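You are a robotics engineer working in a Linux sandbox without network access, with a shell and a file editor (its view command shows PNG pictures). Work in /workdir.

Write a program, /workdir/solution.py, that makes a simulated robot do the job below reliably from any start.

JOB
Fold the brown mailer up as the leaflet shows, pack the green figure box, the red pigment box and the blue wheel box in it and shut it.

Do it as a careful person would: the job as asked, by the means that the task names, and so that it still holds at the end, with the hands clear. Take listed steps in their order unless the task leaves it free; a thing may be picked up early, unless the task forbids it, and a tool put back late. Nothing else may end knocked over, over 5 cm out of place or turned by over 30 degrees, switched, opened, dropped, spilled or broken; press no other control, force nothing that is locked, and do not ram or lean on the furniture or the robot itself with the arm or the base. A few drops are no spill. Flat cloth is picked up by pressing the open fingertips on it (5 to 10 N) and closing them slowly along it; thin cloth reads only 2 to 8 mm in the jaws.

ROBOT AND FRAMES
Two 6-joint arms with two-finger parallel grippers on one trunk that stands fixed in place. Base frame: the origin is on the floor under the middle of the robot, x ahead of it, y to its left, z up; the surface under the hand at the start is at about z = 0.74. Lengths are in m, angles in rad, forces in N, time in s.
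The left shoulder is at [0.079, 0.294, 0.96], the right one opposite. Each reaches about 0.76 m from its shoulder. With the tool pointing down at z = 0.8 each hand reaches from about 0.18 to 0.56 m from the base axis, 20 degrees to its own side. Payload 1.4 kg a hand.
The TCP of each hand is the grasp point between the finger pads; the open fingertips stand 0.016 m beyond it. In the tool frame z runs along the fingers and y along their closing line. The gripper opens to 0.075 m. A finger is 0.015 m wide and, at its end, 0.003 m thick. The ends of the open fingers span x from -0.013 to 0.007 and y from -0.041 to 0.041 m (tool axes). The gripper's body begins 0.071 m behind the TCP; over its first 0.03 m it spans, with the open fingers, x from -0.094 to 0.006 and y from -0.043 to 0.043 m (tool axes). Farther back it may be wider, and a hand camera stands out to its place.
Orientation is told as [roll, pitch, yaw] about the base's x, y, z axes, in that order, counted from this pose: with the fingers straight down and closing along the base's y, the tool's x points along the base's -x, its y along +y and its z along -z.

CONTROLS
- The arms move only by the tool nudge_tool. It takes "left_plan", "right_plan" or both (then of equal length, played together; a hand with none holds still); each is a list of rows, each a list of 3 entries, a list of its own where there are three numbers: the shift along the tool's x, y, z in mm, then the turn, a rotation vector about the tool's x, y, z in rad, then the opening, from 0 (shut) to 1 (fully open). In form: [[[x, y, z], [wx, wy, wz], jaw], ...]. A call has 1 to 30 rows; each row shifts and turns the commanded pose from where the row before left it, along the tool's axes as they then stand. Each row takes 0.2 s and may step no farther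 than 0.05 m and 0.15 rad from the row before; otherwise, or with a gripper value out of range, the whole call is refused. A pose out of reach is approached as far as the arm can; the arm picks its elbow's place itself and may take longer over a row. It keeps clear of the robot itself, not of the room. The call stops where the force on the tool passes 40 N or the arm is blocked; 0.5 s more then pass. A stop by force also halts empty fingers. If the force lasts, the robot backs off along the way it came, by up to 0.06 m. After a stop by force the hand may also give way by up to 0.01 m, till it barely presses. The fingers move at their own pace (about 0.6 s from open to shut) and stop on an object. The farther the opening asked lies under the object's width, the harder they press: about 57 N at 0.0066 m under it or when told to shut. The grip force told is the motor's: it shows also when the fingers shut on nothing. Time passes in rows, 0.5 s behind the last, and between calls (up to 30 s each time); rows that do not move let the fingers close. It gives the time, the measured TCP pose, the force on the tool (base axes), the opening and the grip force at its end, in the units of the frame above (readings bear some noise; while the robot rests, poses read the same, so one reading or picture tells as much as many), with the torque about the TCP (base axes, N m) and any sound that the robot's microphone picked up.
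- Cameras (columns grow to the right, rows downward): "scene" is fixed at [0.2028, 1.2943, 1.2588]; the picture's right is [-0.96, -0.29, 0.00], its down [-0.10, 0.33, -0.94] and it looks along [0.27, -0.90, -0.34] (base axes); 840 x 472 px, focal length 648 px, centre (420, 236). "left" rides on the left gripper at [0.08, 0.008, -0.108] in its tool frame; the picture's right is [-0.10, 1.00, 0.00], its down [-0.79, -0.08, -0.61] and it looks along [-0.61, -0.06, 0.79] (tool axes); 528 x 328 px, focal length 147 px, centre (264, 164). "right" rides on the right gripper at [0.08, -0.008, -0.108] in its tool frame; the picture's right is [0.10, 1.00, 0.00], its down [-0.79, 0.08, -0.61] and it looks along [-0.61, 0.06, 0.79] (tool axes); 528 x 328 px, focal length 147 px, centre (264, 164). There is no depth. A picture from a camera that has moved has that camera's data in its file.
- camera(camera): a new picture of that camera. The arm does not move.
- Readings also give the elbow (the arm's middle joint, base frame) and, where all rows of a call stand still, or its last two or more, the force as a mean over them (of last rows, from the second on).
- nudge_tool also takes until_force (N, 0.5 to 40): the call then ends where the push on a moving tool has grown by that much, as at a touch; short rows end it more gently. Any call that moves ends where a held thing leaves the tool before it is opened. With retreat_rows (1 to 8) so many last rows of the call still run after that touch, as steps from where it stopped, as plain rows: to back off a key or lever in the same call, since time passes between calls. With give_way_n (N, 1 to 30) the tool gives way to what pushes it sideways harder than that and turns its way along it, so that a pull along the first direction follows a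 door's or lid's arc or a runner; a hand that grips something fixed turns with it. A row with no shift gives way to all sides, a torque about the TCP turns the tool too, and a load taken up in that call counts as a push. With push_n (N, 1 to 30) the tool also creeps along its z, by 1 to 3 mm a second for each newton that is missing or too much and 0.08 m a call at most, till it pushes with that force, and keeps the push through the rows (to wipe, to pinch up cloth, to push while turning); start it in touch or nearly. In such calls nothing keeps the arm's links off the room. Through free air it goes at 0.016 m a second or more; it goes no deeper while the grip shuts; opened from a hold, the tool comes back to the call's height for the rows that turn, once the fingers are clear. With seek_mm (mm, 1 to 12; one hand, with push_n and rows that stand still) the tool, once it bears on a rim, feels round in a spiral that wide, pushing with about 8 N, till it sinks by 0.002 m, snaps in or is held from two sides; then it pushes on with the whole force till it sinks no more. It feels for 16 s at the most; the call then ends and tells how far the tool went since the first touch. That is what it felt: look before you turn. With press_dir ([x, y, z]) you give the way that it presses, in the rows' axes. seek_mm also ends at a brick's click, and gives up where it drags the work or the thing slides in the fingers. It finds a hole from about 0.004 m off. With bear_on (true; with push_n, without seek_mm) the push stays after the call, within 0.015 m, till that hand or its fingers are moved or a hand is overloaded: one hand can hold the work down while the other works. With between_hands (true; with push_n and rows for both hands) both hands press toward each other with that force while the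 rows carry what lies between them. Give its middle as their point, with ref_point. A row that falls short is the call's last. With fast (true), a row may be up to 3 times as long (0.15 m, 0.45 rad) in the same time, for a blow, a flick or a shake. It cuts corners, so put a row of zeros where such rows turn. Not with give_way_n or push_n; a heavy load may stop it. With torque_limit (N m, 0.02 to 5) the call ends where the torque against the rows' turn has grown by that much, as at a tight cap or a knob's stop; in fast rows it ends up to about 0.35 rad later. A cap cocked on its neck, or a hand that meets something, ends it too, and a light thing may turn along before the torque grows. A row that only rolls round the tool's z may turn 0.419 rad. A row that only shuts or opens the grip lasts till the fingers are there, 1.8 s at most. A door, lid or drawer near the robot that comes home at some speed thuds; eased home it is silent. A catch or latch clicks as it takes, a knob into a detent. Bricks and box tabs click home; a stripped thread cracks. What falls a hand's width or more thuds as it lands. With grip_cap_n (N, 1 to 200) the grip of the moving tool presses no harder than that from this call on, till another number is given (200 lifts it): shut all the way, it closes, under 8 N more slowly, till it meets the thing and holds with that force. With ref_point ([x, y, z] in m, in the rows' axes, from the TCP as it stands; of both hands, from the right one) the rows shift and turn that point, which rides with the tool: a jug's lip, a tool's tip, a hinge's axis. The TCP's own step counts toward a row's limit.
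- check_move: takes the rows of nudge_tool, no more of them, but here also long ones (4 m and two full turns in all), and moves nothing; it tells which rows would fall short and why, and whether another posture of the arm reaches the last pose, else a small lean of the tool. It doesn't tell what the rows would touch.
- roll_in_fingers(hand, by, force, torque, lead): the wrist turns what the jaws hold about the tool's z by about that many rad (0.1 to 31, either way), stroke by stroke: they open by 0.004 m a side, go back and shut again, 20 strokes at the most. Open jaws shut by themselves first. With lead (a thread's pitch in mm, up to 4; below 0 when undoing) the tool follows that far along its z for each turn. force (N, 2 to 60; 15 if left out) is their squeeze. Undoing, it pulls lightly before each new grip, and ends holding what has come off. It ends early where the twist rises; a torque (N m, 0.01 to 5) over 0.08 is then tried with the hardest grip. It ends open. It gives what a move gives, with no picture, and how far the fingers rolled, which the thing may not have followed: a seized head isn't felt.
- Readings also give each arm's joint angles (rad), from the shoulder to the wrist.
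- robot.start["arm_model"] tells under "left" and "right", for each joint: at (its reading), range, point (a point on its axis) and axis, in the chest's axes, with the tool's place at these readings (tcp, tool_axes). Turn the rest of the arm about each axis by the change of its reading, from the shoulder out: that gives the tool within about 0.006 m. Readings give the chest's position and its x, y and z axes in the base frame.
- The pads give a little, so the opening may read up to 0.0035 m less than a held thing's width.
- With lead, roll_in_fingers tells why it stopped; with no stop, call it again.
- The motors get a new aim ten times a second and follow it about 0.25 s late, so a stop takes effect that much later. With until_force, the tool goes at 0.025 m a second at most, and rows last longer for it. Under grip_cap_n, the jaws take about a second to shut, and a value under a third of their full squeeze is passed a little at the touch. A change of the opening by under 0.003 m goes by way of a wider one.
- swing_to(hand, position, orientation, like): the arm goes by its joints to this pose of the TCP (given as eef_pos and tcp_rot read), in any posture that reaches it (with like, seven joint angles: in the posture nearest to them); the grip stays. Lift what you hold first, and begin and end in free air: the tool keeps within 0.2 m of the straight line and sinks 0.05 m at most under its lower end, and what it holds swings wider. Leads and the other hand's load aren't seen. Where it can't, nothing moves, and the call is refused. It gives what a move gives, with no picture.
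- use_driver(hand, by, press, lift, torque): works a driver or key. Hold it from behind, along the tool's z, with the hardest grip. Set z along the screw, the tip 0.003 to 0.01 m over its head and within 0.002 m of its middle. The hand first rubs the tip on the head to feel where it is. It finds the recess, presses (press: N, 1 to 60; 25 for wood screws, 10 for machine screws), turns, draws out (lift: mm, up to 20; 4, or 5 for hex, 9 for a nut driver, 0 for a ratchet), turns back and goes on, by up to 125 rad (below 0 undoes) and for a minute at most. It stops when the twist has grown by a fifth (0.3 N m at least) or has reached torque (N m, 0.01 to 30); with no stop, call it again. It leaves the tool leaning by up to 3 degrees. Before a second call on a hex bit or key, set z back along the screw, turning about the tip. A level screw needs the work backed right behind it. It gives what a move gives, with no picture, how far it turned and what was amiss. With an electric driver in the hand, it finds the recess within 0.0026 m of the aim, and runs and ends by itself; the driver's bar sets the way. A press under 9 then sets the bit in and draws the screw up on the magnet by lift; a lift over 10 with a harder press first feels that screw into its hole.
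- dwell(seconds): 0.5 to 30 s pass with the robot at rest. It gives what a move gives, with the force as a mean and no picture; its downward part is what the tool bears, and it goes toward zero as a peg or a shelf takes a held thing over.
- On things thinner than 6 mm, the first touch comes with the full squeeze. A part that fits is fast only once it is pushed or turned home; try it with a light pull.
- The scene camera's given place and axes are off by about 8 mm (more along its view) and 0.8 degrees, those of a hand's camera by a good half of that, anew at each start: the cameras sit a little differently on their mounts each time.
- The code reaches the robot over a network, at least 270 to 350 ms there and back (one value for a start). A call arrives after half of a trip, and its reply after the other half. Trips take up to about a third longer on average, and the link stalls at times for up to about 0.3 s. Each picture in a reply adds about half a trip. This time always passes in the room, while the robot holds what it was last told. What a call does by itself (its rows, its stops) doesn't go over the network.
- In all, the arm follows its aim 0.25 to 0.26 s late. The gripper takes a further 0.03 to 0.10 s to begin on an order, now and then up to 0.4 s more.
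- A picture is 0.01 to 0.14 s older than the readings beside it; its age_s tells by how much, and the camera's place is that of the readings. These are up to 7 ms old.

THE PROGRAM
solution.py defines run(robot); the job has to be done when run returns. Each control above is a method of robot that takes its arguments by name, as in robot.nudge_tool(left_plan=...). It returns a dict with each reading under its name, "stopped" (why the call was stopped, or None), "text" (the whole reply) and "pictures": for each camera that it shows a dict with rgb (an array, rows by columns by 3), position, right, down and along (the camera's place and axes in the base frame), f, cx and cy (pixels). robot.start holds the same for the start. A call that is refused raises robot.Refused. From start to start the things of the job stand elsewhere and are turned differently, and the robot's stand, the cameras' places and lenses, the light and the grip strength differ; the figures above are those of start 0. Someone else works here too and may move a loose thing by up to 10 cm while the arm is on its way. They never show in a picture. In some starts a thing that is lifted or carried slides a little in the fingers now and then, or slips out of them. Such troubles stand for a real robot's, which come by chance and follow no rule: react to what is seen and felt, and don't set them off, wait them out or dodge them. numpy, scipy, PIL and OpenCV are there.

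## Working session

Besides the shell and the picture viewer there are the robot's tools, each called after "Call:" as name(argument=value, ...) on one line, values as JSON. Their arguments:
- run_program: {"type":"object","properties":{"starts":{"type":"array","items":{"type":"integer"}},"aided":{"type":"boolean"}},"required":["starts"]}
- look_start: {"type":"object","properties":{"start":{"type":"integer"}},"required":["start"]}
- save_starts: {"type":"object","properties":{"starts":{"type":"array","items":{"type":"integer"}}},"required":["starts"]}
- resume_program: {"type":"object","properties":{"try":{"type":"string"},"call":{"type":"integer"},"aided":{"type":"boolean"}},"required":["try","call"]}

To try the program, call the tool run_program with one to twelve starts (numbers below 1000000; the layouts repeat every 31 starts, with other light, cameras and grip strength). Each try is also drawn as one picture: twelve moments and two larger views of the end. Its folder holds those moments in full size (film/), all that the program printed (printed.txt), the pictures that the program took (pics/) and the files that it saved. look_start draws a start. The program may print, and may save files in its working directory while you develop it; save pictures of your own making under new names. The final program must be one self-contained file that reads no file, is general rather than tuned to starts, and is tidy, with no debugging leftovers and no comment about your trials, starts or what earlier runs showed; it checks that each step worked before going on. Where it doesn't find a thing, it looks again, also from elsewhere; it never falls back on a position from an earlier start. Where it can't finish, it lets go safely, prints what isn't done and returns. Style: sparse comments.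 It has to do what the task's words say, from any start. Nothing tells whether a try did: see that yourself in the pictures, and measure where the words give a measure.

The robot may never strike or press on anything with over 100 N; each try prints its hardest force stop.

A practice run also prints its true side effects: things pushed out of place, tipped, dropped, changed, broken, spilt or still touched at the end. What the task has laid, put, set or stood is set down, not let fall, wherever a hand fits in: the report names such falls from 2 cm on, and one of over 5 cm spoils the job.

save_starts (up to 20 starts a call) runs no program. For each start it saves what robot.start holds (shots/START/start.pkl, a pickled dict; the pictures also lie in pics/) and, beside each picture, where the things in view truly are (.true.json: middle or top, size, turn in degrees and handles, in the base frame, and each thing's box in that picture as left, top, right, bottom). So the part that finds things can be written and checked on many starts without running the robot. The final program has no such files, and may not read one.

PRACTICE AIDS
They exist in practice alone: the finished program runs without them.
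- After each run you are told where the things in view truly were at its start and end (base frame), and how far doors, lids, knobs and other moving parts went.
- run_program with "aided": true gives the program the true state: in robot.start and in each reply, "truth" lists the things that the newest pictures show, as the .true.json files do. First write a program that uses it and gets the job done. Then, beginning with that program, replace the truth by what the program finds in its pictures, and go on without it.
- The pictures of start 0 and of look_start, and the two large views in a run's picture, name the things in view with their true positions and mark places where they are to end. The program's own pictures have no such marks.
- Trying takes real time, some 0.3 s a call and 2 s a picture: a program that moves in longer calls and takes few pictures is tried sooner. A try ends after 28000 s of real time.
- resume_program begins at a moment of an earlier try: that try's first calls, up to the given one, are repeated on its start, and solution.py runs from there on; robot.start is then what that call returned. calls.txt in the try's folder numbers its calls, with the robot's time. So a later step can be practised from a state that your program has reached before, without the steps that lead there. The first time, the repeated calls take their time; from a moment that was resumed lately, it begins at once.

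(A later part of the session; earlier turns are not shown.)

```bash
cd /workdir && cat parts && wc -l src/*.py && cat x && cat lg
```

```text
kin card body see rig track prep fold
   87 src/body.py
   92 src/card.py
   24 src/clear.py
   91 src/dev.py
  107 src/dev0.py
   56 src/dev1.py
   12 src/dev2.py
  197 src/fold.py
   78 src/kin.py
  216 src/prep.py
  130 src/rig.py
  222 src/see.py
   25 src/steps.py
   99 src/track.py
 1436 total
#!/usr/bin/env python
"""./x 'body of main(c)' [-r RUN:mark] [-s fn,fn] [-d dry args...]"""
import sys,os,glob,pickle,base64
a=sys.argv[1:];dry=a[a.index('-d')+1:] if '-d' in a else None;a=a[:a.index('-d')] if dry is not None else a;R=None
if '-r' in a:
    run,m=a[a.index('-r')+1].split(':');d=glob.glob(f'runs/{run}*')[0];n,st=pickle.load(open(d+'/marks.pkl','rb'))[m];R=(n,base64.b64encode(st));print('resume',d[5:],n)
S=[s[:12] for s in a[a.index('-s')+1].split(',')] if '-s' in a else []
src=''.join(open(f'src/{f}.py').read() for f in open('parts').read().split()+['dev'])
open('solution.py','w').write(src+f'RESUME={R}\nSPLIT={S}\ndef main(c):\n    '+a[0].replace('\n','\n    ')+'\n')
if dry is not None: os.execvp('python',['python','dry.py']+dry)
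#!/bin/sh
# ./lg [tail lines] [run]: logs of the newest run call
n=${2:-$(ls runs | tail -1 | cut -c1-3)}; for d in runs/${n}*; do echo "# $d"; tail -n ${1:-60} $d/log.txt; done
```

```bash
cd /workdir && cat src/fold.py
```

```text
HANDOVER, STATION = vec(0.44, 0.035, -126), vec(0.45, 0.025, -93)


def attitude(mailer, hand, out=0, forward=0, roll=0):
    """Fingers down, the hand leaning out to its own side and pointing forward to the lid by so many degrees."""
    return mailer.axes @ rot("y", -SIDE[hand] * out) @ rot("x", forward) @ rot("z", 90 - SIDE[hand] * roll) @ DOWN


def finger(mailer, hand, w, v, z, out=0, forward=0, roll=0, jaw=0.0, force=NONE):
    """A pose in the mailer's axes (mm, degrees); w and out count toward the hand's own side."""
    s, R = SIDE[hand], attitude(mailer, hand, out, forward, roll)
    return within_reach(hand, Pose(mailer.point(-s * w, v, z), R, jaw, mailer.axes @ (vec(*force) * (-s, 1, 1))))


def pinch(mailer, hand, panel, w, v, heading, flip, jaw=0.0, above=0.0):
    """Fingers on both faces of a panel; heading 0 points inward, 90 toward the lid's end of the flat blank."""
    s, (c, n) = SIDE[hand], cos_sin(heading)
    z, x = vec(s * c, n, 0), flip * vec(-s * n, c, 0)
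    return Pose(mailer.on(panel, -s * w, v, above), mailer.frame(panel)[1] @ np.column_stack([x, np.cross(z, x), z]), jaw)


def hold_down(cell, hand, pose, push=14):
    cell.travel(hand, pose.raised(22), cell.mailer)
    cell.move({hand: [pose, pose.but(force=vec(0, 0, -push / 2))]}, step=6)
    missing = np.clip(push - cell.arms[hand].felt[2], 0, push)
    cell.move({hand: pose.but(force=vec(0, 0, -push / 2 - 0.8 * missing))})


def lift_off(cell, hand, mm=30):
    pose = cell.arms[hand].aim
    cell.move({hand: [pose.raised(0), pose.raised(mm)]}, step=10)


def raise_wing(cell):
    """Presses a fingertip against the edge of the right lid wing and lifts it by friction, to get a handle."""
    hold_down(cell, "left", finger(cell.mailer, "left", 66, 175, 5, 28, 25), 12)

    def on_arc(radius, angle, lean, inward=0.0, upward=0.0):
        c, s = cos_sin(angle)
        return finger(cell.mailer, "right", 92.5 + radius * c, 207, radius * s, -lean, 12,
                      force=(-inward * c - upward * s, 0, upward * c - inward * s))

    def engage(radius, lean, push):
        return [on_arc(radius, 0, lean), on_arc(radius, 0, lean, 0, -3), on_arc(66, 0, lean, 1.5, -3), on_arc(66, 0, lean, push, -3)]

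    cell.travel("right", on_arc(76, 0, 6).raised(30), cell.mailer)
    cell.observe(["right"])
    if cell.mailer.angles["right lid wing"] < 10:
        cell.move({"right": engage(76, 6, 6.5)}, step=4)
        cell.move({"right": [on_arc(66, angle, 6 + 0.6 * angle, 5.5, 1.8) for angle in range(0, 51, 10)]
                   + [on_arc(85, 45, 25), on_arc(90, 15, 0)]}, step=14)
    cell.move({"right": engage(80, -8, 5)}, step=5)
    cell.move({"right": [on_arc(60, angle, -8 + 0.3 * angle, 3 - angle / 25, 1.8) for angle in range(0, 76, 15)]
               + [on_arc(65, 30, 0), on_arc(95, 25, 0)]}, step=12)
    lift_off(cell, "left")
    cell.mailer = cell.mailer.folded({"right lid wing": 35})
    cell.observe(["right", "scene"], {"right lid wing": (0, 70)})


def wing_grip(mailer, wall, lid, wing, push=0.0, twist=0.0, heading=-35, jaw=0.0):
    """The right hand on the right lid wing with back wall, lid and wing at these angles, pushing the wall forward."""
    state = mailer.folded({"back wall": wall, "lid": lid, "right lid wing": wing})
    pose = pinch(state, "right", "right lid wing", 124, 198, heading, -1, jaw)
    return pose.but(force=state.frame("back wall")[1][:, 2] * push, moment=mailer.axes[:, 0] * twist)


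def fold_back_wall(cell):
    """Takes the lid by its wing and bends the back wall far past upright, so that it springs back to upright."""
    mailer, wing = cell.mailer, cell.mailer.angles["right lid wing"]
    hold_down(cell, "left", finger(mailer, "left", -45, -38, 5, 20, 28, 70), 13)
    near = wing_grip(mailer, 0, 0, wing, heading=0, jaw=0.45)
    cell.travel("right", near.backed(55), mailer)
    cell.move({"right": [near.backed(12), wing_grip(mailer, 0, 0, 50, heading=-20, jaw=0.25), wing_grip(mailer, 3, 0, 56, jaw=0.15)]
               + [wing_grip(mailer, 3, 0, 56)] * 3}, step=8)
    check_hold(cell, "right")
    cell.move({"right": [wing_grip(mailer, *stage) for stage in (
        (20, 0, 45, 2, 0), (50, 0, 25, 2, -0.1), (90, 0, 0, 2.5, -0.12), (105, -15, -12, 7, -0.65), (120, -30, -15, 7, -0.6),
        (135, -45, -15, 7, -0.55), (150, -60, -15, 7, -0.45), (160, -72, -15, 7, -0.35))]}, step=12)
    cell.move({"right": [wing_grip(mailer, *stage) for stage in ((140, -52, -10, 4, -0.2), (110, -15, -10, 2, 0), (86, 32, -10, 0, 0.15))]}, step=12)
    cell.move({"right": wing_grip(mailer, 84, 4, 8)}, step=12)
    cell.mailer = mailer.folded({"back wall": 84, "lid": 4, "right lid wing": 8})
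    lift_off(cell, "left", 60)


def front_grip(mailer, hand, jaw=0.0, flip=1):
    return pinch(mailer, hand, "front wall", 55, -104, 59 + 3 * flip, flip, jaw)


def close_on(cell, hand, pose, depth=50):
    """Slides the open jaws over a panel and shuts them."""
    cell.travel(hand, pose.but(jaw=0.5).backed(depth), cell.mailer)
    cell.move({hand: [pose.but(jaw=0.4)] + [pose] * 4}, step=10)
    check_hold(cell, hand)


def check_hold(cell, hand):
    if not 0.0008 < cell.arms[hand].gap < 0.005:
        raise Trouble(f"the {hand} hand has no hold of the card")


def release(cell, hand, depth=55):
    pose = cell.arms[hand].aim.raised(0).but(jaw=0.45)
    exits = [pose.but(R=pose.R @ rot("y", slant)).backed(depth) for slant in (0, 15, -15, 30, -30, 45, -45)]
    cell.move({hand: [pose, pose, max(exits, key=lambda way: min(way.margin(hand), 0.06))]}, step=12)


def following(cell, hand, panel, states, push=0.0):
    """The poses of a hand that holds a panel while the mailer goes through these states."""
    (p, R), pose = cell.mailer.frame(panel), cell.arms[hand].aim
    return [Pose(q + S @ R.T @ (pose.tip - p), S @ R.T @ pose.R, force=vec(0, 0, -push)) for q, S in (state.frame(panel) for state in states)]


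def carry_to(cell, hand, panel, states, push=0.0):
    cell.move({hand: following(cell, hand, panel, states, push)}, step=14)
    cell.mailer = states[-1]


def fold_front_wall(cell):
    """The right hand, still on the wing, tips the blank back so that the left can take the front wall and bend it up."""
    def tipped(place, tilt, front):
        return Mailer.at(*place, cell.mailer.angles).folded({"front wall": front}).tilted("x", -tilt, (0, 61.5, 0))

    rest(cell, ["left"])
    options = [tipped(HANDOVER, tilt, 0).folded({"back wall": 33 + tilt, "lid": 0, "left back ear": -8, "right back ear": -8}) for tilt in (25, 17, 9)]
    carry_to(cell, "right", "right lid wing", options[:1])
    cell.travel("left", front_grip(cell.mailer, "left", 0.5, -1).backed(55).raised(45), cell.mailer)
    cell.observe(["left", "scene"], mm=10, degrees=5, tilt=5, options=options)
    close_on(cell, "left", front_grip(cell.mailer, "left", flip=-1))
    release(cell, "right")
    rest(cell, ["right"])
    carry_to(cell, "left", "front wall", [tipped(HANDOVER, 24, 10), tipped(STATION, 22, 22), tipped(STATION, 0, 58)])
    carry_to(cell, "left", "front wall", [tipped(STATION, 0, wall) for wall in (60, 85, 102, 85, 60)], push=5)
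    release(cell, "left")
    cell.mailer = cell.mailer.folded({"back wall": 82, "lid": 4, "front wall": 50})


def hold_front(cell, hand):
    """Takes the front wall, stands it upright and sets the mailer at the station."""
    cell.travel(hand, front_grip(cell.mailer, hand, 0.5).backed(70), cell.mailer)
    cell.observe([hand, "scene"], {"front wall": (35, 95)}, mm=10, degrees=5)
    close_on(cell, hand, front_grip(cell.mailer, hand))
    there = Mailer.at(*STATION, cell.mailer.angles)
    if np.abs((cell.mailer.place - STATION) / (0.01, 0.01, 4)).max() > 1:
        carry_to(cell, hand, "front wall", [state.tilted("x", -3, (0, 100, 0)) for state in (cell.mailer, there)])
    carry_to(cell, hand, "front wall", [there, there.folded({"front wall": 90})], push=6)


def ear_stroke(mailer, hand, wall):
    """The fingertip's way from behind an ear until the ear nearly lies on its wall; the free back wall gives way to it."""
    ear, poses = f"{hand} {wall} ear", []
    stages = {"back": ((-75, 84, 55, 12), (-20, 88, 55, 25), (45, 90, 50, 38), (90, 86, 42, 40), (125, 78, 22, 40), (167, 68, 10, 40)),
              "front": ((-30, 90, 35, 30), (90, 90, 30, 28), (167, 90, 22, 20))}[wall]
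    for angle in np.linspace(mailer.angles[ear] - (50 if wall == "back" else 25), 167, 12):
        upright, out, forward = (np.interp(angle, np.transpose(stages)[0], column) for column in np.transpose(stages)[1:])
        state = mailer.folded({ear: angle, wall + " wall": upright})
        tip = state.on(ear, -SIDE[hand] * 145, 85 if wall == "back" else -101, -5)
        poses.append(Pose(tip, attitude(mailer, hand, out, forward), force=state.frame(ear)[1][:, 2] * max(angle, 0) / 80))
    return [within_reach(hand, pose) for pose in poses]


def fold_ears(cell, hand):
    for wall in ("front", "back"):
        ear = f"{hand} {wall} ear"
        cell.travel(hand, finger(cell.mailer, hand, 180, -10, 120, 28, 15), cell.mailer)
        cell.observe([hand, "scene"], {"back wall": (45, 95), f"{hand} back ear": (-50, 120), f"{hand} front ear": (-20, 120)})
        stroke = ear_stroke(cell.mailer, hand, wall)
        cell.travel(hand, stroke[0].backed(50), cell.mailer)
        cell.move({hand: stroke + [stroke[-1].raised(0), stroke[-2].backed(55)]}, step=10)
        cell.mailer = cell.mailer.folded({ear: 90})


def side_stroke(mailer, hand):
    """The open hand's way: the inner finger lifts the side wall and rolls it in, the outer one backs it."""
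    s, inner, poses = SIDE[hand], f"{hand} inner wall", []
    for outer, top, bend, reach, out, forward, gap, push in (
            (12, 0, 0, 52, 45, 0, 10, 0), (35, 0, 0, 52, 48, 5, 40, 1), (60, 3, 3, 52, 50, 10, 70, 1), (88, 6, 6, 52, 50, 20, 75, 1.5),
            (90, 25, 10, 50, 45, 25, 75, 2.5), (90, 48, 15, 48, 35, 30, 75, 3), (90, 68, 22, 45, 24, 33, 75, 3),
            (90, 82, 38, 45, 12, 34, 60, 3), (90, 90, 55, 45, 4, 34, 40, 2), (90, 90, 72, 45, 0, 34, 22, 0), (90, 75, 100, 43, 0, 34, 10, 0)):
        state = mailer.folded({f"{hand} outer wall": outer, f"{hand} wall top": top, inner: bend})
        pose = Pose(state.on(inner, -s * (183 + reach), 0, -2), attitude(mailer, hand, out, forward), gap / 75, state.frame(inner)[1][:, 2] * push)
        poses.append(pose.by_finger(s * mailer.axes[:, 0]))
    return poses


def roll_side(cell, hand):
    holder, s = OTHER[hand], SIDE[hand]
    cell.travel(hand, finger(cell.mailer, hand, 180, -10, 120, 28, 15), cell.mailer)
    mailer = cell.observe([hand, "scene"], {f"{hand} back ear": (30, 130), f"{hand} front ear": (30, 130)})
    stroke = side_stroke(mailer, hand)
    cell.travel(hand, stroke[0].but(tip=stroke[0].tip + mailer.axes @ (-0.04 * s, 0, 0.02)), mailer)
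    carry_to(cell, holder, "base", [mailer.tilted("y", 12 * s, (103 * s, 0, 0))])
    cell.move({hand: [stroke[0], stroke[0].toward(stroke[1], 0.6)]}, step=10)
    carry_to(cell, holder, "base", [mailer], push=6)
    mark("u")
    cell.move({hand: stroke[1:] + [stroke[-1].but(jaw=0.0)] * 3 + [stroke[-1].but(jaw=0.4)] * 2}, step=10)
```

```bash
cd /workdir && cat src/card.py src/body.py src/rig.py
```

```text
def mirrored(points):
    return points + [(-u, v) for u, v in reversed(points)]


def blank_panels():
    """name: (parent, a point on the crease, direction away from it, outline); flat, in mm, u right, v to the lid."""
    panels = {
        "base": (None, (0, 0), (0, 1), mirrored([(103.2, -61.5), (103.2, 61.5)])),
        "front wall": ("base", (0, -61.5), (0, -1), mirrored([(99.8, -134.3), (99.8, -61.5)])),
        "back wall": ("base", (0, 61.5), (0, 1), mirrored([(99.8, 61.5), (99.8, 134.3)])),
        "lid": ("back wall", (0, 134.3), (0, 1), mirrored([(92.5, 134.3), (92.5, 254.1)])),
        "tuck flap": ("lid", (0, 254.1), (0, 1), mirrored([(87, 254.1), (87, 302), (82, 315), (69, 320.6)])),
    }
    ear = [(0, 3), (52, 3), (57, 7), (57, 54), (31, 67.5), (0, 70)]
    wing = [(0, 2), (15, 5), (32, 15), (50, 34), (64, 53), (64, 89), (0, 113)]
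    for side in HANDS:
        s = -SIDE[side]
        for name, parent, crease, outline in (
                ("front ear", "front wall", 99.8, [(a, -61.5 - b) for a, b in reversed(ear)]),
                ("back ear", "back wall", 99.8, [(a, 61.5 + b) for a, b in ear]),
                ("lid wing", "lid", 92.5, [(a, 134.3 + b) for a, b in wing]),
                ("outer wall", "base", 103.2, [(0, -62), (73, -62), (73, 62), (0, 62)]),
                ("wall top", side + " outer wall", 176.2, [(0, -58), (6.8, -58), (6.8, 58), (0, 58)]),
                ("inner wall", side + " wall top", 183.0, [(0, -58), (70.6, -55), (70.6, 55), (0, 58)])):
            points = [(s * (crease + a), b) for a, b in outline]
            panels[f"{side} {name}"] = (parent, (s * crease, 0), (s, 0), points[::int(s)])
    return panels


def half_planes(outline):
    corners = np.array(outline, float)
    edges = np.roll(corners, -1, 0) - corners
    normals = edges[:, ::-1] * (1, -1) / np.linalg.norm(edges, axis=1)[:, None]
    return normals, (normals * corners).sum(1)


def beyond(panel, flat):
    """How far flat points (mm) lie outside a panel's outline."""
    normals, limits = BOUNDS[panel]
    return (flat @ normals.T - limits).max(-1)


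TABLE = 0.74
PANELS = blank_panels()
BOUNDS = [half_planes(panel[3]) for panel in PANELS.values()]
CREASE_POINT = np.array([(*panel[1], 0) for panel in PANELS.values()]) / 1000
CREASE_AXIS = np.array([(dv, -du, 0) for _, _, (du, dv), _ in PANELS.values()], float)


class Mailer:
    """Where the mailer's base lies and how far each crease is folded (degrees)."""

    def __init__(self, origin, axes, angles=()):
        self.origin, self.axes, self.angles = origin, axes, dict(angles)

    @classmethod
    def at(cls, x, y, yaw, angles=()):
        return cls(vec(x, y, TABLE), rot("z", yaw), angles)

    @property
    def place(self):
        return vec(*self.origin[:2], np.degrees(np.arctan2(self.axes[1, 0], self.axes[0, 0])))

    def folded(self, angles):
        return Mailer(self.origin, self.axes, {**self.angles, **angles})

    def tilted(self, axis, degrees, about):
        axes = self.axes @ rot(axis, degrees)
        return Mailer(self.point(*about) - axes @ vec(*about) / 1000, axes, self.angles)

    def point(self, u, v, z):
        return self.origin + self.axes @ vec(u, v, z) / 1000

    def frames(self):
        """Offsets and rotations that carry the flat blank's points onto the middle of each panel's card."""
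        found = {"base": (self.point(0, 0, 1.5), self.axes)}
        for name, (parent, (u, v), (du, dv), _) in list(PANELS.items())[1:]:
            p, R = found[name] = found[parent]
            angle = self.angles.get(name, 0.0)
            if angle:
                turned = R @ (rot("x", dv * angle) if dv else rot("y", -du * angle))
                found[name] = p + (R - turned) @ vec(u, v, 0) / 1000, turned
        return tuple(np.array(part) for part in zip(*found.values()))

    def frame(self, panel):
        return tuple(part[list(PANELS).index(panel)] for part in self.frames())

    def on(self, panel, u, v, above=0.0):
        p, R = self.frame(panel)
        return p + R @ vec(u, v, above) / 1000


TIP = vec(0, 0, 0.016)
NONE = np.zeros(3)
TRUNK_FRONT = 0.145


class Pose(NamedTuple):
    """Fingertip position, tool axes, opening, and the force and moment that the hand is to exert."""
    tip: np.ndarray
    R: np.ndarray
    jaw: float = 0.0
    force: np.ndarray = NONE
    moment: np.ndarray = NONE

    @classmethod
    def of(cls, hand, q, jaw):
        p, R, _, _ = forward_kinematics(hand, q)
        return cls(p + R @ TIP, R, jaw)

    def joints(self, hand):
        return inverse_kinematics(hand, self.tip - self.R @ TIP, self.R)[0]

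    def margin(self, hand):
        return inverse_kinematics(hand, self.tip - self.R @ TIP, self.R)[1]

    def but(self, **changes):
        return self._replace(**changes)

    def raised(self, mm):
        return Pose(self.tip + vec(0, 0, mm / 1000), self.R, self.jaw)

    def backed(self, mm):
        return Pose(self.tip - self.R[:, 2] * mm / 1000, self.R, self.jaw)

    def by_finger(self, side):
        """Puts the tip of the finger that lies toward this side where the point between the tips was."""
        return self.but(tip=self.tip - self.R[:, 1] * np.sign(self.R[:, 1] @ side) * 0.0375 * self.jaw)

    def toward(self, other, share):
        blend = Pose(*(a + (b - a) * share for a, b in zip(self, other)))
        return blend.but(R=self.R @ turn(turn_between(self.R, other.R) * share))


def loft(*sections):
    """Points on the skin of a body given in mm by sections (z, x from, x to, y from, y to) in tool axes."""
    rings = []
    for a, b in zip(sections, sections[1:]):
        for z, x0, x1, y0, y1 in np.linspace(a, b, abs(b[0] - a[0]) // 10 + 2):
            xs, ys = (np.linspace(lo, hi, int((hi - lo) / 16) + 2) for lo, hi in ((x0, x1), (y0, y1)))
            rings += [(x, y, z) for x in xs for y in ys if x in (x0, x1) or y in (y0, y1)]
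    return np.array(rings) / 1000


FINGER = [loft((0, -5, 6, 0, 2), (-25, -27, 6, 0, 7.5), (-54, -56, 6, 0, 19)),
          loft((-54, -56, 6, 0, 19), (-66, -92, 6, 0, 23), (-75, -92, 6, 0, 23))]
PALM = loft((-75, -94, 6, -43, 43), (-100, -94, 6, -43, 43))
CAMERA = [loft((-125, -15, 80, -10, 10), (-135, -15, 80, -10, 10)), loft((-118, 72, 102, -19, 19), (-148, 72, 102, -19, 19))]


def arm_parts(hand, pose):
    """The arm as convex parts: points and the radius round them. The camera's two parts come last."""
    _, _, joints, axes = forward_kinematics(hand, pose.joints(hand))
    fingers = [(part + (0, 0.0375 * pose.jaw, 0)) * (1, s, 1) for part in FINGER for s in (1, -1)]
    links = [(joints[4], joints[4] + pose.R[:, 2] * 0.06, 0.031), (joints[3], joints[4], 0.036),
             (joints[4], joints[4] + SIDE[hand] * axes[4] * 0.065, 0.036), (joints[2], joints[3], 0.042)]
    return ([(np.linspace(a, b, 7), radius) for a, b, radius in links]
            + [(pose.tip + part @ pose.R.T, 0.0) for part in fingers + [PALM] + CAMERA])


def arm_points(hand, pose):
    parts = arm_parts(hand, pose)
    return np.vstack([points for points, _ in parts]), np.concatenate([[radius] * len(points) for points, radius in parts])


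def clearances(hand, pose, mailer, other=None):
    """Distances in mm from the arm to table, trunk, every raised panel and the other arm."""
    points, radii = arm_points(hand, pose)
    found = {"table": (points[:, 2] - radii).min() - TABLE,
             "trunk": (np.maximum(points[:, 0] - TRUNK_FRONT, points[:, 2] - 0.92) - radii).min() + 0.01}
    for i, (name, p, R) in enumerate(zip(PANELS, *mailer.frames())):
        if abs(R[2, 2]) < 0.997 or p[2] > TABLE + 0.015:
            local = (points - p) @ R
            found[name] = (np.hypot(np.maximum(beyond(i, local[:, :2] * 1000), 0) / 1000, local[:, 2]) - radii).min()
    if other is not None:
        found["other arm"] = (cdist(points[::2], other[0][::2]) - radii[::2, None] - other[1][::2]).min() - 0.02
    return {name: distance * 1000 for name, distance in found.items()}


STIFFNESS = vec(80, 80, 80, 13, 13, 13)
PLAY = vec(0.003, 0.012, 0.007, 0.006, 0.006, 0.0045)
FLEX = vec(0, 0.0007, 0.0018, 0.006, 0, 0)
OTHER = {"left": "right", "right": "left"}
REST = {hand: Pose(vec(0.36, 0.04 + 0.26 * SIDE[hand], 0.98), rot("z", -35 * SIDE[hand]) @ DOWN) for hand in HANDS}


class Trouble(Exception):
    """A step did not go as planned."""


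def weight_torques(hand, q):
    p, R, joints, axes = forward_kinematics(hand, q)
    masses = [(1.3, (joints[1] + joints[2]) / 2, 2), (1.0, (joints[2] + joints[3]) / 2, 3),
              (0.45, joints[4] + SIDE[hand] * axes[4] * 0.05, 4), (0.4, joints[4], 5),
              (0.6, joints[4] + R[:, 2] * 0.075, 6), (0.08, p + R @ vec(0.06, 0, -0.11), 6)]
    return sum(-9.8 * mass * np.cross(axes, at - joints)[:, 2] * (np.arange(6) < count) for mass, at, count in masses)


class Arm:
    """One arm's aim, its last command and the offsets of its joints."""

    def __init__(self, hand):
        self.hand, self.offsets, self.play, self.torques = hand, np.zeros(6), np.zeros(6), np.zeros(6)
        self.q = self.gap = self.felt = self.aim = self.command = None

    def read(self, reply):
        R = Rot.from_euler("xyz", reply[self.hand + "_tcp_rot"]).as_matrix() @ DOWN
        self.q = inverse_kinematics(self.hand, vec(*reply[self.hand + "_eef_pos"]), R)[0]
        self.gap, self.felt = reply[self.hand + "_finger_gap"], vec(*reply[self.hand + "_wrist_force"])

    def skew(self, q):
        """True joint angles less the readings."""
        return self.offsets + FLEX * (weight_torques(self.hand, q) - self.torques)

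    @property
    def pose(self):
        return Pose.of(self.hand, self.q + self.skew(self.q), min(self.gap / 0.075, 1.0))

    def recalibrate(self, offsets):
        self.aim = Pose.of(self.hand, self.aim.joints(self.hand) + offsets - self.offsets, self.aim.jaw)
        self.offsets = offsets

    def relax(self):
        self.torques, self.play = np.zeros(6), np.zeros(6)
        self.aim = self.pose.but(jaw=self.aim.jaw) if self.aim else self.pose
        self.command = forward_kinematics(self.hand, self.q)[:2]

    def row_to(self, pose):
        """The row that takes the soft joints to this pose and lets them exert its load."""
        q = pose.joints(self.hand)
        _, _, joints, axes = forward_kinematics(self.hand, q)
        self.torques = np.cross(axes, pose.tip - joints) @ pose.force + axes @ pose.moment
        self.play = np.clip(self.play + 2 * (q - self.aim.joints(self.hand)), -PLAY, PLAY)
        (p, R), self.aim = self.command, pose
        self.command = forward_kinematics(self.hand, q - self.skew(q) + self.play + self.torques / STIFFNESS)[:2]
        return [((self.command[0] - p) @ R * 1000).tolist(), turn_between(R, self.command[1]).tolist(), float(np.clip(pose.jaw, 0, 1))]


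def rows_between(a, b, step):
    load = np.linalg.norm(b.force - a.force) / 60 + np.linalg.norm(b.moment - a.moment) / 13
    return int(max(np.linalg.norm(b.tip - a.tip) * 1000 / step, (np.linalg.norm(turn_between(a.R, b.R)) + 2 * load) / 0.115)) + 1


class Rig:
    """Both arms, moved in true coordinates."""

    def __init__(self, robot):
        self.robot, self.arms = robot, {hand: Arm(hand) for hand in HANDS}
        self.read(robot.start)
        for arm in self.arms.values():
            arm.relax()

    def read(self, reply):
        self.sound = str(reply.get("sound") or "")
        for arm in self.arms.values():
            arm.read(reply)

    def anchor(self, hand):
        """Gives the present command as an absolute one, since rows are only relative. Needs free air."""
        p, R = self.arms[hand].command
        self.read(self.robot.swing_to(hand=hand, position=p.tolist(), orientation=Rot.from_matrix(R @ DOWN).as_euler("xyz").tolist()))

    def move(self, goals, step=30, **options):
        """Takes each named hand through its poses, in step with the other, by at most step mm a row."""
        goals = {hand: poses if isinstance(poses, list) else [poses] for hand, poses in goals.items()}
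        paths = {hand: [self.arms[hand].aim] for hand in goals}
        for i in range(max(map(len, goals.values()))):
            legs = {hand: (paths[hand][-1], poses[min(i, len(poses) - 1)]) for hand, poses in goals.items()}
            count = max(rows_between(a, b, step) for a, b in legs.values())
            for hand, (a, b) in legs.items():
                paths[hand] += [a.toward(b, (k + 1) / count) for k in range(count)]
        for hand, path in paths.items():
            if min(pose.margin(hand) for pose in path[1:]) < min(0.03, path[0].margin(hand) - 0.01):
                raise Trouble(f"a pose is out of the {hand} arm's reach")
        for i in range(1, max(map(len, paths.values())), 30):
            plans = {hand + "_plan": [self.arms[hand].row_to(pose) for pose in path[i:i + 30]] for hand, path in paths.items()}
            reply = self.robot.nudge_tool(**plans, **options)
            self.read(reply)
            if reply["stopped"] or "out of reach" in reply["text"]:
                for arm in self.arms.values():
                    arm.relax()
                raise Trouble(reply["stopped"] or "an arm fell short")

    def travel(self, hand, goal, mailer):
        """Goes to the goal by the roomiest of a few ways round the mailer and the other arm."""
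        start, other = self.arms[hand].aim.raised(0), arm_points(OTHER[hand], self.arms[OTHER[hand]].aim)

        def room(pose):
            found = clearances(hand, pose, mailer, other)
            return min(found["table"] - 18, *found.values()) if pose.margin(hand) > 0.04 else -1000

        def by_joints(stops):
            path = []
            for a, b in zip(stops, stops[1:]):
                qa, qb = a.joints(hand), b.joints(hand)
                shares = np.linspace(0, 1, int(max(rows_between(a, b, 24), np.abs(qb - qa).max() / 0.1) * 1.1) + 2)[1:]
                path += [Pose.of(hand, qa + (qb - qa) * k, a.jaw + (b.jaw - a.jaw) * k) for k in shares]
            return path

        needed, best = min(20, room(start) - 2, room(goal) - 2), (-np.inf, [goal])
        for stops in ([], [start.backed(40), goal.backed(40)], [start.raised(50), goal.raised(50)],
                      [start.raised(110), goal.raised(110)], [start.backed(90), goal.backed(90)],
                      [start.backed(70), REST[hand], goal.backed(70)], [start.raised(90), REST[hand], goal.raised(90)]):
            if best[0] < needed and all(pose.margin(hand) > 0.04 for pose in stops + [goal]):
                path = by_joints([start] + stops + [goal])
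                best = max(best, (min(map(room, path)), path), key=lambda way: way[0])
        self.move({hand: best[1]}, step=42)
```

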